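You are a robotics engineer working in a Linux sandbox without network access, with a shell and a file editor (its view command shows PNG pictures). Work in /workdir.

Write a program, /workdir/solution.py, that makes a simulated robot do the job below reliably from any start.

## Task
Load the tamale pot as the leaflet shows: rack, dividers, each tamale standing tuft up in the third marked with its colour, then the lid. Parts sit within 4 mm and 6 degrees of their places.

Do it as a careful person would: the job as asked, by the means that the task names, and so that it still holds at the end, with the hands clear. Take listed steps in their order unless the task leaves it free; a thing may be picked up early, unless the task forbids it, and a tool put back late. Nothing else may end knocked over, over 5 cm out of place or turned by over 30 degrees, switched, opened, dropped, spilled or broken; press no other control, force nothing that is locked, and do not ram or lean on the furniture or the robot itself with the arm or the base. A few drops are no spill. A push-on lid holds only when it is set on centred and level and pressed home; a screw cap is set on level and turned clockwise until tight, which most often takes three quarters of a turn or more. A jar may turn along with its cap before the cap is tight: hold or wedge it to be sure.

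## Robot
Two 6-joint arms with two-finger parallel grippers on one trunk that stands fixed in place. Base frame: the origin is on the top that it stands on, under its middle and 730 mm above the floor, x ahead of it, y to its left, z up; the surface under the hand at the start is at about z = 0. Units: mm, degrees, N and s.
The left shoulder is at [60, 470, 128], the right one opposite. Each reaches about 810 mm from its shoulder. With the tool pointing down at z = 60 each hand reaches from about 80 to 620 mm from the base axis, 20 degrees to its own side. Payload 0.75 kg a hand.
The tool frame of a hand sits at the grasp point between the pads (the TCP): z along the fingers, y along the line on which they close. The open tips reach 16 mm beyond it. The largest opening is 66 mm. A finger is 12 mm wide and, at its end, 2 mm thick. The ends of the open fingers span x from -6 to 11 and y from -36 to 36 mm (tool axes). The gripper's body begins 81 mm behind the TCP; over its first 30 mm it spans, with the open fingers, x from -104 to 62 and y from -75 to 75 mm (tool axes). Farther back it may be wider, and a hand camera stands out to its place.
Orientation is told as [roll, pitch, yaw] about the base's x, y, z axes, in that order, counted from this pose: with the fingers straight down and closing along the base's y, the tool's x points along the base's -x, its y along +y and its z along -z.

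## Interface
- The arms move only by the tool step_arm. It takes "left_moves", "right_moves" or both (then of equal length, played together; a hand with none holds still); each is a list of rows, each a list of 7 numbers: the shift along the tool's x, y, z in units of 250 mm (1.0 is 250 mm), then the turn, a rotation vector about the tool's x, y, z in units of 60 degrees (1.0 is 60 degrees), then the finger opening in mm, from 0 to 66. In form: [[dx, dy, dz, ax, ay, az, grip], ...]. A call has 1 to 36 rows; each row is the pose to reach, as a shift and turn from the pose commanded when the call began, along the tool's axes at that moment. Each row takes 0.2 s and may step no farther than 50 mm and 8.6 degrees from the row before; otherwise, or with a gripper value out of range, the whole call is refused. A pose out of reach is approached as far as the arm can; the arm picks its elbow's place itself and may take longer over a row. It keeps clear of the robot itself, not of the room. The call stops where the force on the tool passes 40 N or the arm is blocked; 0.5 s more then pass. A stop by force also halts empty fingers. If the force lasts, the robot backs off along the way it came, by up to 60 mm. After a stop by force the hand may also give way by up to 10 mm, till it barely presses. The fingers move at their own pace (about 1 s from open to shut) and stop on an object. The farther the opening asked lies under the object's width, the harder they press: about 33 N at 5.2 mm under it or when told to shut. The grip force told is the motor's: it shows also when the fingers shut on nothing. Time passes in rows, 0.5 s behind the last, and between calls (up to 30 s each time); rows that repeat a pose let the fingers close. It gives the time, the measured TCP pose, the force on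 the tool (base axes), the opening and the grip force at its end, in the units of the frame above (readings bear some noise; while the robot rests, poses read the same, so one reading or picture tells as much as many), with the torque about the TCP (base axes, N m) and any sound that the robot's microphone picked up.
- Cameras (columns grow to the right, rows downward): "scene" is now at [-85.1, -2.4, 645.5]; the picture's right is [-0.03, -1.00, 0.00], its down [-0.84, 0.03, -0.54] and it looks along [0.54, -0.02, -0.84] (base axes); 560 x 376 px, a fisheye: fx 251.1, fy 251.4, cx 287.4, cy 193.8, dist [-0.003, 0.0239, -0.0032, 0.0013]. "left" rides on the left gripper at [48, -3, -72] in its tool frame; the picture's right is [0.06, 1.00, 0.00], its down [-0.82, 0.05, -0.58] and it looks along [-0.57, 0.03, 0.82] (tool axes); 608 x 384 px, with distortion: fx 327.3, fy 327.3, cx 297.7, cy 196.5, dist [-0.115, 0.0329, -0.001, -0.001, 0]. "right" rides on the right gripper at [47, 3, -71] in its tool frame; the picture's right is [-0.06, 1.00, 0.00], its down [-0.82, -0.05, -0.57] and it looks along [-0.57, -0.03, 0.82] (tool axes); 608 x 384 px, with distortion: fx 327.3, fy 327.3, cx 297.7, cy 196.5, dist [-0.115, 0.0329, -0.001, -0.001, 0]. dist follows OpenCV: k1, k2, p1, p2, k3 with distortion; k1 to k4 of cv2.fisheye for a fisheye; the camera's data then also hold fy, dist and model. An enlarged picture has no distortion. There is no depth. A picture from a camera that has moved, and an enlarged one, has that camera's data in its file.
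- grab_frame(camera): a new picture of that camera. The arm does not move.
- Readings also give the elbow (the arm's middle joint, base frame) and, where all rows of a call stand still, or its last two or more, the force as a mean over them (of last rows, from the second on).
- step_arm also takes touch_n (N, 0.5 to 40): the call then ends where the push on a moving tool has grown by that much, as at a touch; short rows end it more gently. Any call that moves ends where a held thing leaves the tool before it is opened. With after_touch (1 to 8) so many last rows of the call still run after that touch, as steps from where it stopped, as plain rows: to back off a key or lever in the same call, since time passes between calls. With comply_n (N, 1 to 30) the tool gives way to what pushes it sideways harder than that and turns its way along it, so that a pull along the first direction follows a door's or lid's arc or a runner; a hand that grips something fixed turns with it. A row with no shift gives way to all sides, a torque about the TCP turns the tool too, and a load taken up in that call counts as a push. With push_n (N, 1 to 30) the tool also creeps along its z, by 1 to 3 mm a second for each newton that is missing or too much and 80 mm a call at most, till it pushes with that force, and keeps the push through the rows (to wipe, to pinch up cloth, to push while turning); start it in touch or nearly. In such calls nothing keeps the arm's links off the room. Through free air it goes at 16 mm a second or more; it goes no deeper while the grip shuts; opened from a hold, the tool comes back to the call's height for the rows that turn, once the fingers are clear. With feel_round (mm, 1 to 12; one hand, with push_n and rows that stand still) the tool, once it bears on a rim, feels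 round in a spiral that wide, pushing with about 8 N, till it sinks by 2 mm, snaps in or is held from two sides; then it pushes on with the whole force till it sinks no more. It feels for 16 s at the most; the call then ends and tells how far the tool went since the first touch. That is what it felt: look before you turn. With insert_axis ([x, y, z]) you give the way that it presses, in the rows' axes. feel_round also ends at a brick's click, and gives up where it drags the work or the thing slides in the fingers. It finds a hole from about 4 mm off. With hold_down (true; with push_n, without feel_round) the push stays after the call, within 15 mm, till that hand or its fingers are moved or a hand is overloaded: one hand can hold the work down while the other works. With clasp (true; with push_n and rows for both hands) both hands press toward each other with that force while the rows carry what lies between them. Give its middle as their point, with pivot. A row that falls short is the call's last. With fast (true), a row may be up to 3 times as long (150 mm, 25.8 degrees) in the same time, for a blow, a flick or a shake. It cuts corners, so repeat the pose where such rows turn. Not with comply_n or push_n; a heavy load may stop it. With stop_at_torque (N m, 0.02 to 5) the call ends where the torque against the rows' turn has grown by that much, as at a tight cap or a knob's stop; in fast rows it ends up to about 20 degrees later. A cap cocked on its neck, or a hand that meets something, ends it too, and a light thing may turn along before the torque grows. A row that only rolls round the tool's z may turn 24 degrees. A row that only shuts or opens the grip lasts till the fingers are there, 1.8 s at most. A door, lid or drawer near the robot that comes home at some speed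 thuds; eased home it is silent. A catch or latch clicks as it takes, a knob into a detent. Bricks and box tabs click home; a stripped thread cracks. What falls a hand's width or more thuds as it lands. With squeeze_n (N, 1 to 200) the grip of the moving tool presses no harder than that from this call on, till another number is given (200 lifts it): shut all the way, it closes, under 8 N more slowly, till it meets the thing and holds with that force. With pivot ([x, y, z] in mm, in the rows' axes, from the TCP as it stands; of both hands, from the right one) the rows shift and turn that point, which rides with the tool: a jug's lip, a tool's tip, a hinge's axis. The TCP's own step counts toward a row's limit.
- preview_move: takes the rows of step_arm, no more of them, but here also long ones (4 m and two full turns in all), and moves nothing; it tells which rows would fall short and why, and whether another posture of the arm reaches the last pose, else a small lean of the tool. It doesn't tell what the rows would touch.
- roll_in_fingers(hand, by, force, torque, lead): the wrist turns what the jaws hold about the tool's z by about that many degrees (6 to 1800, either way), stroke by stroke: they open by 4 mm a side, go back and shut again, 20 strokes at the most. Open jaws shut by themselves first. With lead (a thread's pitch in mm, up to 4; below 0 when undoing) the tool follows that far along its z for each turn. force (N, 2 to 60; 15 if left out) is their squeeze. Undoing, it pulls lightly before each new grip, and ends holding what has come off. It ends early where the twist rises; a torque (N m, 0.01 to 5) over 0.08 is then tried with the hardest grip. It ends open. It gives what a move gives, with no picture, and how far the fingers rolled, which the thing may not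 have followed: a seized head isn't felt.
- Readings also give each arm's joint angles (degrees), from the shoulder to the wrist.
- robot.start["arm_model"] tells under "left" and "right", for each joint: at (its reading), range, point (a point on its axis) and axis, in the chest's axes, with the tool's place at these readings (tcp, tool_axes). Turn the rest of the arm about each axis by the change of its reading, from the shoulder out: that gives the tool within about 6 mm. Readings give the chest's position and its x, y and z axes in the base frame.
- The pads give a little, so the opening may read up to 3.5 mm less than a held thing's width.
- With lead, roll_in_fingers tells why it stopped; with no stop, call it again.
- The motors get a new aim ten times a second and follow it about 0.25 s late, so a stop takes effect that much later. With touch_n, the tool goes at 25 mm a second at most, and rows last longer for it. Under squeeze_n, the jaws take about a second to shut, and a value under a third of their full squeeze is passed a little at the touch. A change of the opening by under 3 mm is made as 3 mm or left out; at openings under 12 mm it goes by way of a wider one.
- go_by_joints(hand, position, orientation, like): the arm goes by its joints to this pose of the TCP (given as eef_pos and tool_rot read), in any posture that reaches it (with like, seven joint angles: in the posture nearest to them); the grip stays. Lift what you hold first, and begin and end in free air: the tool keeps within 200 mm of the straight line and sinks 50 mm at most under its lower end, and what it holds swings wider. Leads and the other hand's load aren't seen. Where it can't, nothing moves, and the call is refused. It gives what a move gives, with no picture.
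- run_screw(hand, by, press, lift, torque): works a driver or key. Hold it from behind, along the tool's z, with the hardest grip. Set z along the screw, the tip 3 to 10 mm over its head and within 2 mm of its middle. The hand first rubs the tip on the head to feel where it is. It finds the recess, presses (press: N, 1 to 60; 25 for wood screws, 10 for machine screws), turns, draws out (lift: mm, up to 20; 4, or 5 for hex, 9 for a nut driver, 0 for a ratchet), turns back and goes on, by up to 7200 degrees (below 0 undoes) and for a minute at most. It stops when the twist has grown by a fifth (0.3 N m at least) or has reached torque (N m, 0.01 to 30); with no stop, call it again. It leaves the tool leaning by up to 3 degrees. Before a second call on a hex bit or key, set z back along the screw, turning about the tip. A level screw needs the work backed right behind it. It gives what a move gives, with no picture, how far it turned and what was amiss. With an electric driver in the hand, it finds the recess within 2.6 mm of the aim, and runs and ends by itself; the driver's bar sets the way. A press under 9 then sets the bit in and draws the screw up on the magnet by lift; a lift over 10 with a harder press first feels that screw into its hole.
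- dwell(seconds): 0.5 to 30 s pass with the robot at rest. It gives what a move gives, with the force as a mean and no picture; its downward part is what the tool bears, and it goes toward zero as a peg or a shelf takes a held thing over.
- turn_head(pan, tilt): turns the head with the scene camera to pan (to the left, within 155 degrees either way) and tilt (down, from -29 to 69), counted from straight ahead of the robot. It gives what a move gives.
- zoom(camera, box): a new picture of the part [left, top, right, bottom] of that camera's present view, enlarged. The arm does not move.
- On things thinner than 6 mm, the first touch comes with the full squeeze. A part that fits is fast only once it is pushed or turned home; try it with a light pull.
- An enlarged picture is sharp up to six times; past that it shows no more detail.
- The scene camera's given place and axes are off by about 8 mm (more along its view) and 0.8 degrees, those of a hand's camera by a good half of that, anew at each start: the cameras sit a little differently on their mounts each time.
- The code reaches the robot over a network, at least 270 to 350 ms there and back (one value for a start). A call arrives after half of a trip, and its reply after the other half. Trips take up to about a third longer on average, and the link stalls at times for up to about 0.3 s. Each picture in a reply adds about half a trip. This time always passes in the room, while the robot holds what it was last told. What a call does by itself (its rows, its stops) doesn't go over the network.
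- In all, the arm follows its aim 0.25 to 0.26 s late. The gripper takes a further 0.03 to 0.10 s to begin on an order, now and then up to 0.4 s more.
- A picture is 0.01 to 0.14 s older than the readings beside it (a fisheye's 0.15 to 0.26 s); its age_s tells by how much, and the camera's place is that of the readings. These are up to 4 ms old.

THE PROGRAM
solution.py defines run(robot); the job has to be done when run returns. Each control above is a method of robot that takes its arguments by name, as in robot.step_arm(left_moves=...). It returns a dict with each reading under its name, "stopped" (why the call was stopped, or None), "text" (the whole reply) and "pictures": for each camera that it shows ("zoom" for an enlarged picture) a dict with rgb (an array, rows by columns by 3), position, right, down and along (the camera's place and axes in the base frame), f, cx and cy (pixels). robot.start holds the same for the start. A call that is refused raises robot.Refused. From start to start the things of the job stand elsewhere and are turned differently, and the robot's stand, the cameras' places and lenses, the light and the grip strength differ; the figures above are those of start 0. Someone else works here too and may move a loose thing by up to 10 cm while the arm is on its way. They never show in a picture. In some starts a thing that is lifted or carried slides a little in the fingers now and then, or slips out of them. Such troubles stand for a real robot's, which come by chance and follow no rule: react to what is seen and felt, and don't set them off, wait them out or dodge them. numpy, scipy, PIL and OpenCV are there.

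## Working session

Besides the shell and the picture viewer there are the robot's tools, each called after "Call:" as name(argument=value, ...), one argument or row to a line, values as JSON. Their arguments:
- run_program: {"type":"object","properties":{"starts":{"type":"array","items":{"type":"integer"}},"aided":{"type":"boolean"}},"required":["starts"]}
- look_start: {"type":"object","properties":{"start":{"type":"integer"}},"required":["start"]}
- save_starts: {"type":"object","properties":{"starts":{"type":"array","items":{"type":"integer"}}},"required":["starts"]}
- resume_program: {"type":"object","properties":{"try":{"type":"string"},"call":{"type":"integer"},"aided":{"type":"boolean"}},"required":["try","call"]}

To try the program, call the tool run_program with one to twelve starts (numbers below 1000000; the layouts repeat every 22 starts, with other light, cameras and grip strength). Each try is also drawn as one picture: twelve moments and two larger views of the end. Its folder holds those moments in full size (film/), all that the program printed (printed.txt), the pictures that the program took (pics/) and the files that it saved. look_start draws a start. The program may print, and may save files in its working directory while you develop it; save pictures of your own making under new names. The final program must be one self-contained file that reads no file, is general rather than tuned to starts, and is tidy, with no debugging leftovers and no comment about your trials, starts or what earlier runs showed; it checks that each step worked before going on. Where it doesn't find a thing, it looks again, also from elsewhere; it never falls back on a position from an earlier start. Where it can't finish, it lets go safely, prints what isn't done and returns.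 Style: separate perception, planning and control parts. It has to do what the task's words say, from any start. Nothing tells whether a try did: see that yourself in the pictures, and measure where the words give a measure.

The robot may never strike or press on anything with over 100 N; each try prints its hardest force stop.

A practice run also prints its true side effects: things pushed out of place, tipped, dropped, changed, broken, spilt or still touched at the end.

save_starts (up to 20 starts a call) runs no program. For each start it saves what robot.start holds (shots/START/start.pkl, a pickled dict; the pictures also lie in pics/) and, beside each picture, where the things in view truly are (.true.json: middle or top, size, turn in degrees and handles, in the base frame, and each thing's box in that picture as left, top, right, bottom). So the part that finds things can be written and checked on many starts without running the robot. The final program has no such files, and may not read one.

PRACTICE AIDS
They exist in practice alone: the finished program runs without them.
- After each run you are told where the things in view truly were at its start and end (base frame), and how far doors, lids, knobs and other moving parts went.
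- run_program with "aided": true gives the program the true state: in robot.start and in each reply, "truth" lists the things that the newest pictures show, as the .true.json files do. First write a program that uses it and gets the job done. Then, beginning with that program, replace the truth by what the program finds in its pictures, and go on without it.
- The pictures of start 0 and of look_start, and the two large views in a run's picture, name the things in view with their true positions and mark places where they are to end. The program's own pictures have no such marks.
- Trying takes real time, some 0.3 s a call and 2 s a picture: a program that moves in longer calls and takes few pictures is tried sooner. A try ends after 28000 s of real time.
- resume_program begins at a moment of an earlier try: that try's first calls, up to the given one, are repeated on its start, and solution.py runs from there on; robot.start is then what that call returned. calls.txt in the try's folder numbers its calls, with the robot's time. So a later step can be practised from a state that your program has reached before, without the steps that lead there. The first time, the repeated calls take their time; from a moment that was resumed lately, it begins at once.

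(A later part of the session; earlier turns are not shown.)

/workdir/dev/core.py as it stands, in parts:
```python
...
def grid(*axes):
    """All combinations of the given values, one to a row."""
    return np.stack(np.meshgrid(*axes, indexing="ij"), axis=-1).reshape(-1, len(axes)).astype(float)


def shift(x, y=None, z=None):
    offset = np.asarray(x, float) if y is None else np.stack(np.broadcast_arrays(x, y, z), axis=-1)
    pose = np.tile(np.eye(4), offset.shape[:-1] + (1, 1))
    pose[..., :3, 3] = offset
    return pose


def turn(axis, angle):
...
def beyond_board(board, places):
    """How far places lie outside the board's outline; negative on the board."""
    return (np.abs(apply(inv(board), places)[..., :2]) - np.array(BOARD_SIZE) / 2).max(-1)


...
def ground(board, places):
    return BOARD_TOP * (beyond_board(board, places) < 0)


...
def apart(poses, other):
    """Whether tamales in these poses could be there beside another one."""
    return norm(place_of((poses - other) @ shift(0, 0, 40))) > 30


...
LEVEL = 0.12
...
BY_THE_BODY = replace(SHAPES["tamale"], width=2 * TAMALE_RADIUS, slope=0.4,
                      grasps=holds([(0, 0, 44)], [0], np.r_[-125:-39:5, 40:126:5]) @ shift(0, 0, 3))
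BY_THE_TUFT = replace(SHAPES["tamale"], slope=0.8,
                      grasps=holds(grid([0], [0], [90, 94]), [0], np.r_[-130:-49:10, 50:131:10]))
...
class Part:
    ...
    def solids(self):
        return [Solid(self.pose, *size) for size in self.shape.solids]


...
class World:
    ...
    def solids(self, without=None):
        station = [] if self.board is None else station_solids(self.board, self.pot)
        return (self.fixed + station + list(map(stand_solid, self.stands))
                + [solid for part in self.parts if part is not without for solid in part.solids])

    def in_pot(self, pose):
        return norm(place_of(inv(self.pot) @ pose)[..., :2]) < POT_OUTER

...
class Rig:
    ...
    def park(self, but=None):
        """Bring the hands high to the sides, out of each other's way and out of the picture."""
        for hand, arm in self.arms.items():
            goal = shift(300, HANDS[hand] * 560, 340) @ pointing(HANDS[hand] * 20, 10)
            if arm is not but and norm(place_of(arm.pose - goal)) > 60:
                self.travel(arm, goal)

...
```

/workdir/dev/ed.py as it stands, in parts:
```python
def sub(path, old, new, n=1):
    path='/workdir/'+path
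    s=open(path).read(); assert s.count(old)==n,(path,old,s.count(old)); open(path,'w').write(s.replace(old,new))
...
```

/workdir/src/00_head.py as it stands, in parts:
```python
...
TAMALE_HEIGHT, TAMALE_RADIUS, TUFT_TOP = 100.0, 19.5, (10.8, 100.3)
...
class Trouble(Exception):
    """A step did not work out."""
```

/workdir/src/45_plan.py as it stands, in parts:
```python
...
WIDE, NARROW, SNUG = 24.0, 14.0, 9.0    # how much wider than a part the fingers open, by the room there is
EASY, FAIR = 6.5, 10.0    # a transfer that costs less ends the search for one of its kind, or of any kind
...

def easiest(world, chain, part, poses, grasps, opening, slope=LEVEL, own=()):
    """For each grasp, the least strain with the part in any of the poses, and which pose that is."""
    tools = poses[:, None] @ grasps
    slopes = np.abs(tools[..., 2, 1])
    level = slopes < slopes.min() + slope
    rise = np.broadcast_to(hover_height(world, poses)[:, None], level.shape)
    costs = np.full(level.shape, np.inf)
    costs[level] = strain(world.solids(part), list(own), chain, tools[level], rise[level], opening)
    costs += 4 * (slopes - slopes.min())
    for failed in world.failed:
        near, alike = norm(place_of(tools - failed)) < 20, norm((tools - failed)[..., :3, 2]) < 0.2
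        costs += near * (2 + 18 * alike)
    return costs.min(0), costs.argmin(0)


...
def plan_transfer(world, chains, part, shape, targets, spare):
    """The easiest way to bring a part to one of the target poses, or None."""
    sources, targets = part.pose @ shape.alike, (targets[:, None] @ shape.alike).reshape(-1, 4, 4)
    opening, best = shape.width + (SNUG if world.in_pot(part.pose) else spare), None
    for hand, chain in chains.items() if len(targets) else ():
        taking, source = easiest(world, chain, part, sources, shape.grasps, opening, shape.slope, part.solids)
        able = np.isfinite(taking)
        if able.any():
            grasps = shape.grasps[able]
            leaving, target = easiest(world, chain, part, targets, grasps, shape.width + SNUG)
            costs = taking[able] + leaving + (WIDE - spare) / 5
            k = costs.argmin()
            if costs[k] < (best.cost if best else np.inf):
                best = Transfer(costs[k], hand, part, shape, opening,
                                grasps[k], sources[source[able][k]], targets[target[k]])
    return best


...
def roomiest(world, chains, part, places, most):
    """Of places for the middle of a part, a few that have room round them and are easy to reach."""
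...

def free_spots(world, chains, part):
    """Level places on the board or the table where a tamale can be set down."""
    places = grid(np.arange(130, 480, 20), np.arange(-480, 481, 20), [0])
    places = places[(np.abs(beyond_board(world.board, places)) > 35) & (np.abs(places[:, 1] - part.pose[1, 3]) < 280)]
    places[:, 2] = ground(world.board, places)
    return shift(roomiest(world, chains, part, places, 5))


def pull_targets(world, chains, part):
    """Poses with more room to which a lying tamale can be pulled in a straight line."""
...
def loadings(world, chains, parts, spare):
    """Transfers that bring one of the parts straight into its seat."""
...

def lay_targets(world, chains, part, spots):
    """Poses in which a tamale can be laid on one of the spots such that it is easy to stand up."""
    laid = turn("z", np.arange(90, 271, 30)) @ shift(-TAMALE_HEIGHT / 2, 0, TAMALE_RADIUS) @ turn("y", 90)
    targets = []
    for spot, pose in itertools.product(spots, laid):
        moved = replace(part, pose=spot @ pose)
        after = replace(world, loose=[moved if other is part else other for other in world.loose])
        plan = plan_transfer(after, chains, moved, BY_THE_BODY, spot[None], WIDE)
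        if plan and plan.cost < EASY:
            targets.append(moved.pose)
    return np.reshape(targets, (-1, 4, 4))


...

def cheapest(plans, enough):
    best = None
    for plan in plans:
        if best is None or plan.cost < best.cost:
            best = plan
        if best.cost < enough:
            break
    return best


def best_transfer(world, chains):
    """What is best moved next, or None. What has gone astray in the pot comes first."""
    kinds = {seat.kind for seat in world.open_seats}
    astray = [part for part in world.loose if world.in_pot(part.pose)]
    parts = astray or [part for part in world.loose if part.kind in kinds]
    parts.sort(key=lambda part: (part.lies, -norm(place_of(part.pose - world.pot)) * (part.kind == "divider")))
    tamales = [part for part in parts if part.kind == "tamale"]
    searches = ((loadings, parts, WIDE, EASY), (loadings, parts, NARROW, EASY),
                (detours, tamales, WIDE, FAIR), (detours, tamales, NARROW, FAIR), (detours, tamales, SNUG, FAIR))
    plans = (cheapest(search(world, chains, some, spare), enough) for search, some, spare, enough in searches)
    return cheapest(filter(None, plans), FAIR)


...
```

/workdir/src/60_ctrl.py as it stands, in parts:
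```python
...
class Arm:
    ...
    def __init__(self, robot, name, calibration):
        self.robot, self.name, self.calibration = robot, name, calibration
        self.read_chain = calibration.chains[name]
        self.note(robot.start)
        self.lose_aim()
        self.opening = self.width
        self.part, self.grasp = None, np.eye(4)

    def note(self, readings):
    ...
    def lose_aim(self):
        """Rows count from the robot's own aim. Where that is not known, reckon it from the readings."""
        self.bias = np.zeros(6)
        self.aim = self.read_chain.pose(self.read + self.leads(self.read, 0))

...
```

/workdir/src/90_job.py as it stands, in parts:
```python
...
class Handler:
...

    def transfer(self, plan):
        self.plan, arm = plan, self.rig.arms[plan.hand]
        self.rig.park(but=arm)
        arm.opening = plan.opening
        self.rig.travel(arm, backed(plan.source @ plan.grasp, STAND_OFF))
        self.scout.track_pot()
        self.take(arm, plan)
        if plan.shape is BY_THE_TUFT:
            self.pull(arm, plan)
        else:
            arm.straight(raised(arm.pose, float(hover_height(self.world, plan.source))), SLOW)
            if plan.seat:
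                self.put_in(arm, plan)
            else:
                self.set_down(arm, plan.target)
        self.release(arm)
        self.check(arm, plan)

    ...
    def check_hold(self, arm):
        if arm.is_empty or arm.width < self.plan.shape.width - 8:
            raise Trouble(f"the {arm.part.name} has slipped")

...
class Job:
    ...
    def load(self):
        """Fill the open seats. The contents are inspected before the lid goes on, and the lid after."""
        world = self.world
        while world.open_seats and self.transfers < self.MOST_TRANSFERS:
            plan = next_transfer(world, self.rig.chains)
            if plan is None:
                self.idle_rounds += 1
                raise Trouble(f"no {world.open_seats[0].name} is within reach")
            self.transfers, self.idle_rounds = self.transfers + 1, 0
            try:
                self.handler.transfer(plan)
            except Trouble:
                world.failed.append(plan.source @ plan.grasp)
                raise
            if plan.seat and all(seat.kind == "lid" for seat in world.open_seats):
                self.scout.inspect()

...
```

View /workdir/runs/026_start103/film.png

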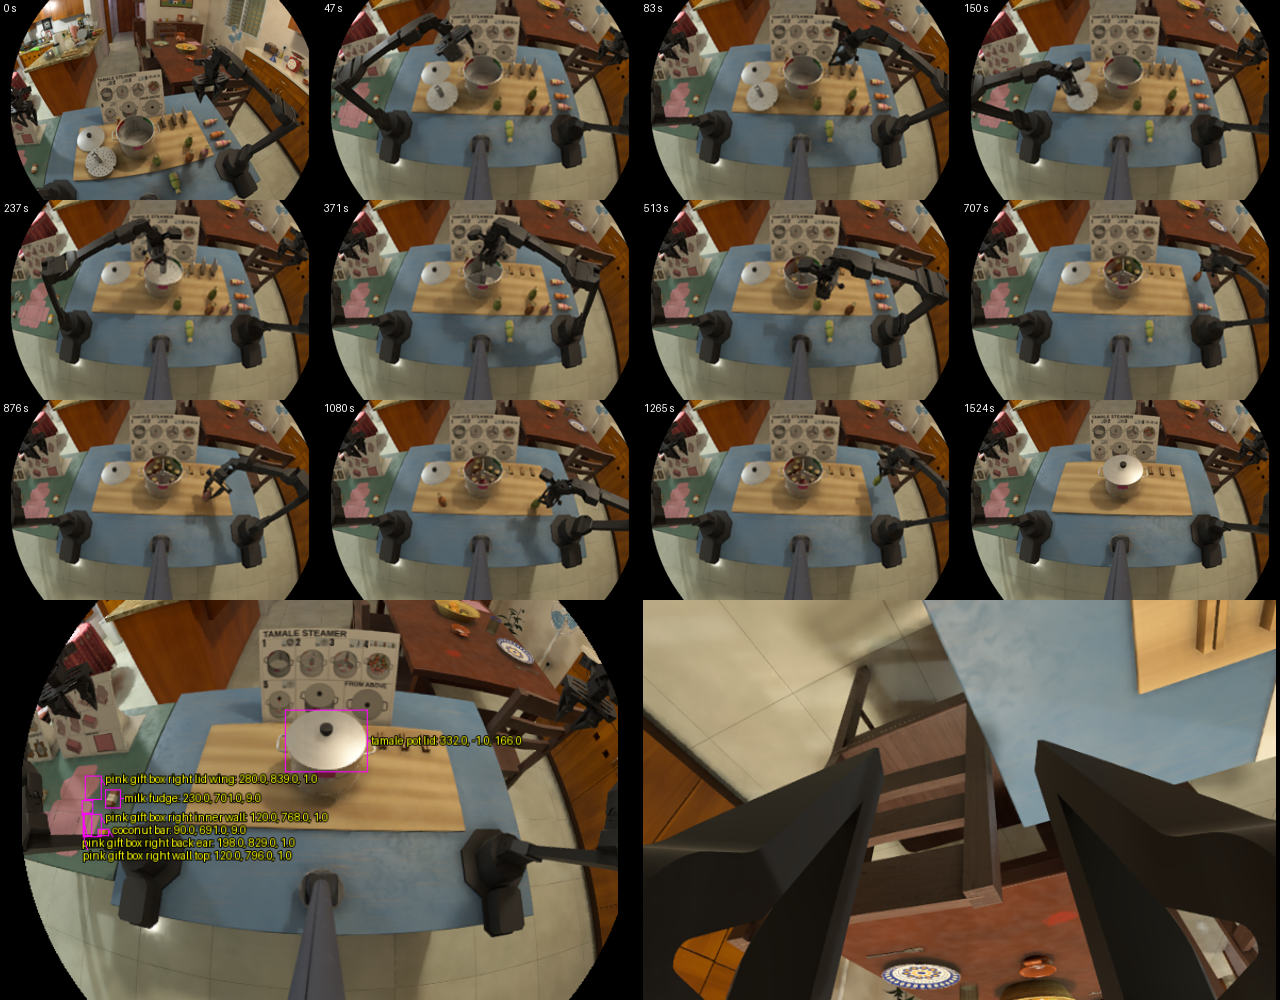

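```bash
cd /workdir/dev && export OMP_NUM_THREADS=1 && python3 - <<'E'
from ed import *
sub('src/00_head.py','''    """A step did not work out."""
''','''    """A step did not work out."""


class Slip(Trouble):
    """A part has left the fingers."""
''')
sub('src/60_ctrl.py','''                self.lose_aim()
                raise Trouble(f"the {self.name} arm did not get through''','''                self.lose_aim()
                if self.part and "left the tool" in (readings["stopped"] or ""):
                    raise Slip(f"the {self.part.name} has slipped")
                raise Trouble(f"the {self.name} arm did not get through''')
sub('src/90_job.py','raise Trouble(f"the {arm.part.name} has slipped")','raise Slip(f"the {arm.part.name} has slipped")',2)
sub('src/90_job.py','''            try:
                self.handler.transfer(plan)
            except Trouble:
                world.failed.append(plan.source @ plan.grasp)
                raise
''','''            self.handler.transfer(plan)
''')
sub('src/90_job.py','''    def transfer(self, plan):
        self.plan, arm = plan, self.rig.arms[plan.hand]
        self.rig.park(but=arm)
''','''    def transfer(self, plan):
        """Move a part. If that fails by anything but a slip, another grasp is preferred next time."""
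        self.plan = plan
        try:
            self.move(self.rig.arms[plan.hand], plan)
        except Trouble as trouble:
            if not isinstance(trouble, Slip):
                self.world.failed.append(plan.source @ plan.grasp)
            raise

    def move(self, arm, plan):
        self.rig.park(but=arm)
''')
# planning
sub('src/45_plan.py','''def easiest(world, chain, part, poses, grasps, opening, slope=LEVEL, own=()):
    """For each grasp, the least strain with the part in any of the poses, and which pose that is."""''',
'''def easiest(world, chain, part, poses, grasps, opening, slope=LEVEL, taking=False):
    """For each grasp, the least strain of leaving or taking the part in any of the poses, and which pose that is."""''')
sub('src/45_plan.py','world.solids(part), list(own), chain','world.solids(part), part.solids if taking else [], chain')
sub('src/45_plan.py','    for failed in world.failed:\n','    for failed in world.failed if taking else ():\n')
sub('src/45_plan.py','opening, shape.slope, part.solids)','opening, shape.slope, taking=True)')
sub('src/45_plan.py','''def free_spots(world, chains, part):
    """Level places on the board or the table where a tamale can be set down."""
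    places = grid(np.arange(130, 480, 20), np.arange(-480, 481, 20), [0])
    places = places[(np.abs(beyond_board(world.board, places)) > 35) & (np.abs(places[:, 1] - part.pose[1, 3]) < 280)]
    places[:, 2] = ground(world.board, places)
    return shift(roomiest(world, chains, part, places, 5))
''','''def free_spots(world, chains, part, most):
    """Level places on the board or the table where a tamale can be set down."""
    places = grid(np.arange(130, 480, 20), np.arange(-480, 481, 20), [0])
    places = places[(np.abs(beyond_board(world.board, places)) > 35) & (np.abs(places[:, 1] - part.pose[1, 3]) < 380)]
    places[:, 2] = ground(world.board, places)
    return shift(roomiest(world, chains, part, places, most))
''')
s=open('/workdir/src/45_plan.py').read()
a=s.index('def lay_targets('); b=s.index('def cheapest(')
s=s[:a]+'''def imagined(world, part, pose):
    """The world with a loose part in another pose, and that part."""
    moved = replace(part, pose=pose)
    return replace(world, loose=[moved if other is part else other for other in world.loose]), moved


def lay_targets(world, chains, part, spots):
    """Poses in which a tamale can be laid on one of the spots such that it is easy to stand up."""
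    laid = turn("z", np.arange(90, 271, 30)) @ shift(-TAMALE_HEIGHT / 2, 0, TAMALE_RADIUS) @ turn("y", 90)
    targets = []
    for spot, pose in itertools.product(spots, laid):
        after, moved = imagined(world, part, spot @ pose)
        plan = plan_transfer(after, chains, moved, BY_THE_BODY, spot[None], WIDE)
        if plan and plan.cost < EASY:
            targets.append(moved.pose)
    return np.reshape(targets, (-1, 4, 4))


def uprightings(world, chains, parts, spare):
    """Transfers that stand a lying tamale up, lay it down handier, or pull it into the open."""

    def ways(part):
        spots = free_spots(world, chains, part, 5)
        yield BY_THE_BODY, spots, 0
        yield BY_THE_BODY, lay_targets(world, chains, part, spots[:3]), 3
        if not world.in_pot(part.pose):
            yield BY_THE_TUFT, pull_targets(world, chains, part), 2

    for part in parts:
        for shape, targets, extra in ways(part):
            for former in (part.pose, *part.trail):
                targets = targets[apart(targets, former) | (targets[:, :3, 2] @ former[:3, 2] < 0.9)]
            plan = plan_transfer(world, chains, part, shape, targets, spare)
            if plan:
                yield replace(plan, cost=plan.cost + extra)


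def detours(world, chains, parts, spare):
    """Transfers of a standing tamale to a free spot. They cost as much again as its loading from there."""
    for part in parts:
        for spot in free_spots(world, chains, part, 16):
            plan = plan_transfer(world, chains, part, part.shape, spot[None], spare)
            if plan:
                after, moved = imagined(world, part, spot)
                loading = cheapest(loadings(after, chains, [moved], WIDE), EASY)
                if loading or world.in_pot(part.pose):
                    yield replace(plan, cost=plan.cost + (loading.cost if loading else 3 * FAIR))


'''+s[b:]
a=s.index('    tamales = [part for part in parts if part.kind == "tamale"]\n    searches'); b=s.index('    plans = (cheapest(search')
s=s[:a]+'''    standing, lying = ([part for part in parts if part.kind == "tamale" and part.lies == lies] for lies in (False, True))
    searches = ((loadings, parts, WIDE, EASY), (loadings, parts, NARROW, EASY),
                *((uprightings, lying, spare, FAIR) for spare in (WIDE, NARROW, SNUG)),
                (loadings, parts, SNUG, FAIR), (detours, standing, NARROW, FAIR))
'''+s[b:]
open('/workdir/src/45_plan.py','w').write(s)
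E
./build.sh none; awk 'length>120 {print FILENAME":"FNR": "length": "$0}' ../src/*.py; sed -n '/^def best_transfer/,/^def straight_way/p' ../src/45_plan.py; grep -n "def sub" -A6 ed.py
```

```text
../src/45_plan.py:205: 121:     standing, lying = ([part for part in parts if part.kind == "tamale" and part.lies == lies] for lies in (False, True))
def best_transfer(world, chains):
    """What is best moved next, or None. What has gone astray in the pot comes first."""
    kinds = {seat.kind for seat in world.open_seats}
    astray = [part for part in world.loose if world.in_pot(part.pose)]
    parts = astray or [part for part in world.loose if part.kind in kinds]
    parts.sort(key=lambda part: (part.lies, -norm(place_of(part.pose - world.pot)) * (part.kind == "divider")))
    standing, lying = ([part for part in parts if part.kind == "tamale" and part.lies == lies] for lies in (False, True))
    searches = ((loadings, parts, WIDE, EASY), (loadings, parts, NARROW, EASY),
                *((uprightings, lying, spare, FAIR) for spare in (WIDE, NARROW, SNUG)),
                (loadings, parts, SNUG, FAIR), (detours, standing, NARROW, FAIR))
    plans = (cheapest(search(world, chains, some, spare), enough) for search, some, spare, enough in searches)
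    return cheapest(filter(None, plans), FAIR)


def straight_way(chain, first, last):
1:def sub(path, old, new, n=1):
2-    path='/workdir/'+path
3-    s=open(path).read(); assert s.count(old)==n,(path,old,s.count(old)); open(path,'w').write(s.replace(old,new))
4-def between(path, first, last, new):
5-    path='/workdir/'+path
6-    s=open(path).read(); a=s.index(first); b=s.index(last,a) if last else len(s); open(path,'w').write(s[:a]+new+s[b:])
```

```bash
cd /workdir; ls; wc -l src/*.py; cat src/45_plan.py
```

```text
dev
pics
runs
shots
solution.py
src
start0
    49 src/00_head.py
   199 src/10_geom.py
   244 src/20_view.py
   115 src/22_pot.py
   174 src/24_tamale.py
   162 src/26_parts.py
   230 src/40_shapes.py
   320 src/45_plan.py
   174 src/60_ctrl.py
    48 src/70_rig.py
   187 src/80_scout.py
   265 src/90_job.py
  2167 total
# ======================================================================================
# Planning: grasps and ways
# ======================================================================================

STAND_OFF = 70.0     # from this far back along the fingers the hand comes in, and there it goes back to
WIDE, NARROW, SNUG = 24.0, 14.0, 9.0    # how much wider than a part the fingers open, by the room there is
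EASY, FAIR = 6.5, 10.0    # a transfer that costs less ends the search for one of its kind, or of any kind


def raised(poses, height):
    return shift(0, 0, height) @ poses


def backed(poses, distance):
    return poses @ shift(0, 0, -np.asarray(distance, float))


def hover_height(world, pose):
    """How far above a resting pose a part hangs clear of the pot's rim or of the table."""
    rim = place_of(world.pot)[2] + POT_HEIGHT
    return np.where(world.in_pot(pose), np.maximum(rim + 10 - place_of(pose)[..., 2], 25), 35.0)


def strain(solids, own, chain, tools, rise, opening):
    """How hard it is for an arm to come to each tool pose and to leave it; infinite if it cannot.

    The solids of the part itself, `own`, are in the way of the empty hand only.
    """
    joints = chain.joints(np.stack([*(backed(tools, share * STAND_OFF) for share in (0, 0.3, 1)),
                                    *(raised(tools, share * rise) for share in (0.12, 0.3, 1))], 1))
    slack = chain.slack(joints).min(1)
    able = (slack > 0) & (np.ptp(joints, axis=1).max(-1) < 70)
    costs = np.full(len(tools), np.inf)
    if able.any():
        gap = np.hstack([arm_clearance(near, chain, way.reshape(-1, 6), opening).reshape(-1, 3)
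                         for near, way in ((solids + own, joints[able, :3]), (solids, joints[able, 3:]))]).min(1)
        twist = ((joints[able, 0][:, [3, 5]] / [100, 140]) ** 2).sum(-1)
        costs[able] = np.where(gap > -1.5, 25 / (np.maximum(gap, -1.5) + 4) + 4 / (slack[able] + 2) + twist, np.inf)
    return costs


def easiest(world, chain, part, poses, grasps, opening, slope=LEVEL, taking=False):
    """For each grasp, the least strain of leaving or taking the part in any of the poses, and which pose that is."""
    tools = poses[:, None] @ grasps
    slopes = np.abs(tools[..., 2, 1])
    level = slopes < slopes.min() + slope
    rise = np.broadcast_to(hover_height(world, poses)[:, None], level.shape)
    costs = np.full(level.shape, np.inf)
    costs[level] = strain(world.solids(part), part.solids if taking else [], chain, tools[level], rise[level], opening)
    costs += 4 * (slopes - slopes.min())
    for failed in world.failed if taking else ():
        near, alike = norm(place_of(tools - failed)) < 20, norm((tools - failed)[..., :3, 2]) < 0.2
        costs += near * (2 + 18 * alike)
    return costs.min(0), costs.argmin(0)


@dataclass
class Transfer:
    """One arm takes a part at `source` with a grasp and sets it down at `target`."""
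    cost: float
    hand: str
    part: Part
    shape: Shape
    opening: float
    grasp: np.ndarray
    source: np.ndarray
    target: np.ndarray
    seat: Seat = None


def plan_transfer(world, chains, part, shape, targets, spare):
    """The easiest way to bring a part to one of the target poses, or None."""
    sources, targets = part.pose @ shape.alike, (targets[:, None] @ shape.alike).reshape(-1, 4, 4)
    opening, best = shape.width + (SNUG if world.in_pot(part.pose) else spare), None
    for hand, chain in chains.items() if len(targets) else ():
        taking, source = easiest(world, chain, part, sources, shape.grasps, opening, shape.slope, taking=True)
        able = np.isfinite(taking)
        if able.any():
            grasps = shape.grasps[able]
            leaving, target = easiest(world, chain, part, targets, grasps, shape.width + SNUG)
            costs = taking[able] + leaving + (WIDE - spare) / 5
            k = costs.argmin()
            if costs[k] < (best.cost if best else np.inf):
                best = Transfer(costs[k], hand, part, shape, opening,
                                grasps[k], sources[source[able][k]], targets[target[k]])
    return best


def retarget(world, chain, plan, grasp):
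    """The easiest of the alike target poses with a grasp that has changed on the way, or None."""
    targets = plan.target @ plan.shape.alike
    costs, which = easiest(world, chain, plan.part, targets, grasp[None], plan.shape.width + SNUG)
    return targets[which[0]] if np.isfinite(costs[0]) else None


def roomiest(world, chains, part, places, most):
    """Of places for the middle of a part, a few that have room round them and are easy to reach."""
    solids = [solid for solid in world.solids(part) if solid.bounds[1][2] > BOARD_TOP + 1]
    solids += [solid for chain in chains.values() for solid in keep_outs(chain)]
    room = np.min([solid.distance(places * [1, 1, 0] + 25 * UP) for solid in solids], 0)
    reach = np.min([np.abs(norm(places - chain.shoulder) - 330) for chain in chains.values()], 0)
    merit = np.minimum(room, 110) - 0.1 * reach - 0.05 * norm(places - place_of(part.pose))
    merit[(room < 50) | world.in_pot(shift(places))] = -np.inf
    chosen = []
    while len(chosen) < most and np.isfinite(merit.max(initial=-np.inf)):
        chosen.append(places[merit.argmax()])
        merit[norm(places - chosen[-1]) < 70] = -np.inf
    return np.reshape(chosen, (-1, 3))


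def free_spots(world, chains, part, most):
    """Level places on the board or the table where a tamale can be set down."""
    places = grid(np.arange(130, 480, 20), np.arange(-480, 481, 20), [0])
    places = places[(np.abs(beyond_board(world.board, places)) > 35) & (np.abs(places[:, 1] - part.pose[1, 3]) < 380)]
    places[:, 2] = ground(world.board, places)
    return shift(roomiest(world, chains, part, places, most))


def pull_targets(world, chains, part):
    """Poses with more room to which a lying tamale can be pulled in a straight line."""
    middle, spheres = apply(part.pose, TAMALE_HEIGHT / 2 * UP), part.shape.balls
    steps = polar(*grid([60, 100], np.arange(0, 360, 20)).T)
    swept = apply(shift(np.linspace(0, 1, 12)[:, None, None] * steps + 6 * UP) @ part.pose, spheres[:, :3])
    gaps = clearance(world.solids(part), swept.reshape(-1, len(spheres), 3), spheres[:, 3]).reshape(12, -1)
    ends = (middle + steps)[gaps.min(0) > min(gaps[0, 0], 3) - 1]
    level = ground(world.board, ends) == ground(world.board, middle)
    ends = ends[level & (np.abs(ends[:, 1]) < 490) & (ends[:, 0] > 0)]
    return shift(roomiest(world, chains, part, ends, 3) - middle) @ part.pose


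def loadings(world, chains, parts, spare):
    """Transfers that bring one of the parts straight into its seat."""
    for part, seat in itertools.product(parts, world.open_seats):
        if part.name == seat.name and not part.lies:
            plan = plan_transfer(world, chains, part, part.shape, (world.pot @ seat.pose)[None], spare)
            if plan:
                yield replace(plan, seat=seat)


def imagined(world, part, pose):
    """The world with a loose part in another pose, and that part."""
    moved = replace(part, pose=pose)
    return replace(world, loose=[moved if other is part else other for other in world.loose]), moved


def lay_targets(world, chains, part, spots):
    """Poses in which a tamale can be laid on one of the spots such that it is easy to stand up."""
    laid = turn("z", np.arange(90, 271, 30)) @ shift(-TAMALE_HEIGHT / 2, 0, TAMALE_RADIUS) @ turn("y", 90)
    targets = []
    for spot, pose in itertools.product(spots, laid):
        after, moved = imagined(world, part, spot @ pose)
        plan = plan_transfer(after, chains, moved, BY_THE_BODY, spot[None], WIDE)
        if plan and plan.cost < EASY:
            targets.append(moved.pose)
    return np.reshape(targets, (-1, 4, 4))


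def uprightings(world, chains, parts, spare):
    """Transfers that stand a lying tamale up, lay it down handier, or pull it into the open."""

    def ways(part):
        spots = free_spots(world, chains, part, 5)
        yield BY_THE_BODY, spots, 0
        yield BY_THE_BODY, lay_targets(world, chains, part, spots[:3]), 3
        if not world.in_pot(part.pose):
            yield BY_THE_TUFT, pull_targets(world, chains, part), 2

    for part in parts:
        for shape, targets, extra in ways(part):
            for former in (part.pose, *part.trail):
                targets = targets[apart(targets, former) | (targets[:, :3, 2] @ former[:3, 2] < 0.9)]
            plan = plan_transfer(world, chains, part, shape, targets, spare)
            if plan:
                yield replace(plan, cost=plan.cost + extra)


def detours(world, chains, parts, spare):
    """Transfers of a standing tamale to a free spot. They cost as much again as its loading from there."""
    for part in parts:
        for spot in free_spots(world, chains, part, 16):
            plan = plan_transfer(world, chains, part, part.shape, spot[None], spare)
            if plan:
                after, moved = imagined(world, part, spot)
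                loading = cheapest(loadings(after, chains, [moved], WIDE), EASY)
                if loading or world.in_pot(part.pose):
                    yield replace(plan, cost=plan.cost + (loading.cost if loading else 3 * FAIR))


def cheapest(plans, enough):
    best = None
    for plan in plans:
        if best is None or plan.cost < best.cost:
            best = plan
        if best.cost < enough:
            break
    return best


def best_transfer(world, chains):
    """What is best moved next, or None. What has gone astray in the pot comes first."""
    kinds = {seat.kind for seat in world.open_seats}
    astray = [part for part in world.loose if world.in_pot(part.pose)]
    parts = astray or [part for part in world.loose if part.kind in kinds]
    parts.sort(key=lambda part: (part.lies, -norm(place_of(part.pose - world.pot)) * (part.kind == "divider")))
    standing, lying = ([part for part in parts if part.kind == "tamale" and part.lies == lies] for lies in (False, True))
    searches = ((loadings, parts, WIDE, EASY), (loadings, parts, NARROW, EASY),
                *((uprightings, lying, spare, FAIR) for spare in (WIDE, NARROW, SNUG)),
                (loadings, parts, SNUG, FAIR), (detours, standing, NARROW, FAIR))
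    plans = (cheapest(search(world, chains, some, spare), enough) for search, some, spare, enough in searches)
    return cheapest(filter(None, plans), FAIR)


def straight_way(chain, first, last):
    """Joint angles that take the tool straight from one pose to another."""
    step = to_step(inv(first) @ last)
    return chain.joints(blend(first, last, np.linspace(0, 1, 3 + int(max(norm(step[:3]) / 6, norm(step[3:]) / 2)))))


def arched_way(chain, first, last, arch, upward):
    """Joint angles between two postures, the shoulder leaning back by `arch` in the middle.

    `upward`, a direction in the tool frame, is kept from swaying on the way.
    """
    shares = np.linspace(0, 1, 4 + int(np.abs(last - first).max() / 2.5 + arch))[:, None]
    line = first + shares * (last - first)
    _, wrist, tool = chain.links(line)
    arched = chain.links(line - arch * np.sin(np.pi * shares) * [0, 1, 0, 0, 0, 0])[1]
    sway = np.zeros((len(line), 3))
    if upward is not None:
        now = tool[:, :3, :3] @ upward
        wanted = unit(now[0] + shares * (now[-1] - now[0]))
        sway = unit(np.cross(now, wanted)) * np.degrees(np.arccos(np.clip((now * wanted).sum(-1), -1, 1)))[:, None]
    return chain.joints(from_step(np.hstack([arched, sway])) @ shift(-wrist) @ tool)


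@dataclass
class Exit:
    """Straight legs of joint angles that lead from a pose into the open, and the room where they end."""
    legs: list
    end: np.ndarray
    room: float
    cost: float = 0.0


class Pathfinder:
    """Finds ways among solids for an arm and what it holds: out into the open, across, and in again."""

    def __init__(self, solids, chain, opening, part=None, grasp=None):
        self.solids, self.chain, self.opening = solids, chain, opening
        self.load = part and balls(apply(inv(grasp), part.shape.balls[:, :3]), part.shape.balls[:, 3])
        self.upward = grasp[2, :3] if part and not part.lies else None

    def gaps(self, way):
        slack = self.chain.slack(way)
        if slack.min() > min(slack[[0, -1]].min(), 0) - 3 and np.abs(np.diff(way, axis=0)).max() < 15:
            return arm_clearance(self.solids, self.chain, way, self.opening, self.load)
        return np.full(len(way), -np.inf)

    def extended(self, exit_, step):
        """An exit that goes on by a step, or None if that is out of reach or makes things tighter."""
        pose = self.chain.pose(exit_.end)
        way = straight_way(self.chain, pose, shift(step) @ pose)
        room = self.gaps(way)
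        if not np.isfinite(room[0]) or room.min() < min(room[0], 2) - 2 or self.chain.slack(way[-1]) < 0:
            return None
        return Exit(exit_.legs + [way], way[-1], room[-1], exit_.cost + 30 + norm(step))

    def columns(self, foot):
        """An exit, and those that go on from it straight up."""
        higher = (self.extended(foot, height * UP) for height in (30, 60, 95, 130, 170))
        return [foot, *itertools.takewhile(bool, higher)]

    def exits(self, joints, sideways):
        here = Exit([], joints, self.gaps(np.array([joints] * 2))[0])
        steps = polar(*grid([40, 80], np.arange(0, 360, 45), [10]).T) if sideways else ()
        aside = [self.columns(foot) for foot in filter(None, (self.extended(here, step) for step in steps))]
        aside.sort(key=lambda column: -sum(exit_.room for exit_ in column))
        return [exit_ for column in [self.columns(here), *aside[:2]] for exit_ in column]

    def join(self, outs, ins):
        options = sorted(itertools.product(outs, ins, (0, 10, 20, 35)),
                         key=lambda option: option[0].cost + option[1].cost + 5 * option[2])
        tried = {}
        for margin, at_ends in ((24, 18), (18, 9), (9, 5), (3, 1)):
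            for index, (first, last, arch) in enumerate(options):
                if min(first.room, last.room) < at_ends:
                    continue
                if index not in tried:
                    across = arched_way(self.chain, first.end, last.end, arch, self.upward)
                    tried[index] = across, self.gaps(across)
                across, room = tried[index]
                tcp = place_of(self.chain.pose(across))
                from_ends = np.minimum(norm(tcp - tcp[0]), norm(tcp - tcp[-1]))
                if (room > np.minimum(at_ends - 1 + 0.1 * from_ends, margin)).all():
                    return first.legs + [across] + [leg[::-1] for leg in last.legs[::-1]]
        return None

    def way(self, joints, goal):
        """Legs of joint angles from a posture to a tool pose, or None."""
        goal = self.chain.joints(goal)
        ways = (self.join(self.exits(joints, first), self.exits(goal, last))
                for first, last in ((False, False), (True, False), (False, True)))
        return next(filter(None, ways), None)


def next_transfer(world, chains):
    """The best transfer for which there is a way to carry the part, or None."""
    for _ in range(6):
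        plan = best_transfer(world, chains)
        if plan is None or plan.shape is BY_THE_TUFT:
            return plan
        chain = chains[plan.hand]
        first, last = (raised(pose, hover_height(world, pose)) @ plan.grasp for pose in (plan.source, plan.target))
        finder = Pathfinder(world.solids(plan.part), chain, plan.shape.width, plan.part, plan.grasp)
        if finder.way(chain.joints(first), last):
            return plan
        world.failed.append(plan.source @ plan.grasp)
    return None
```

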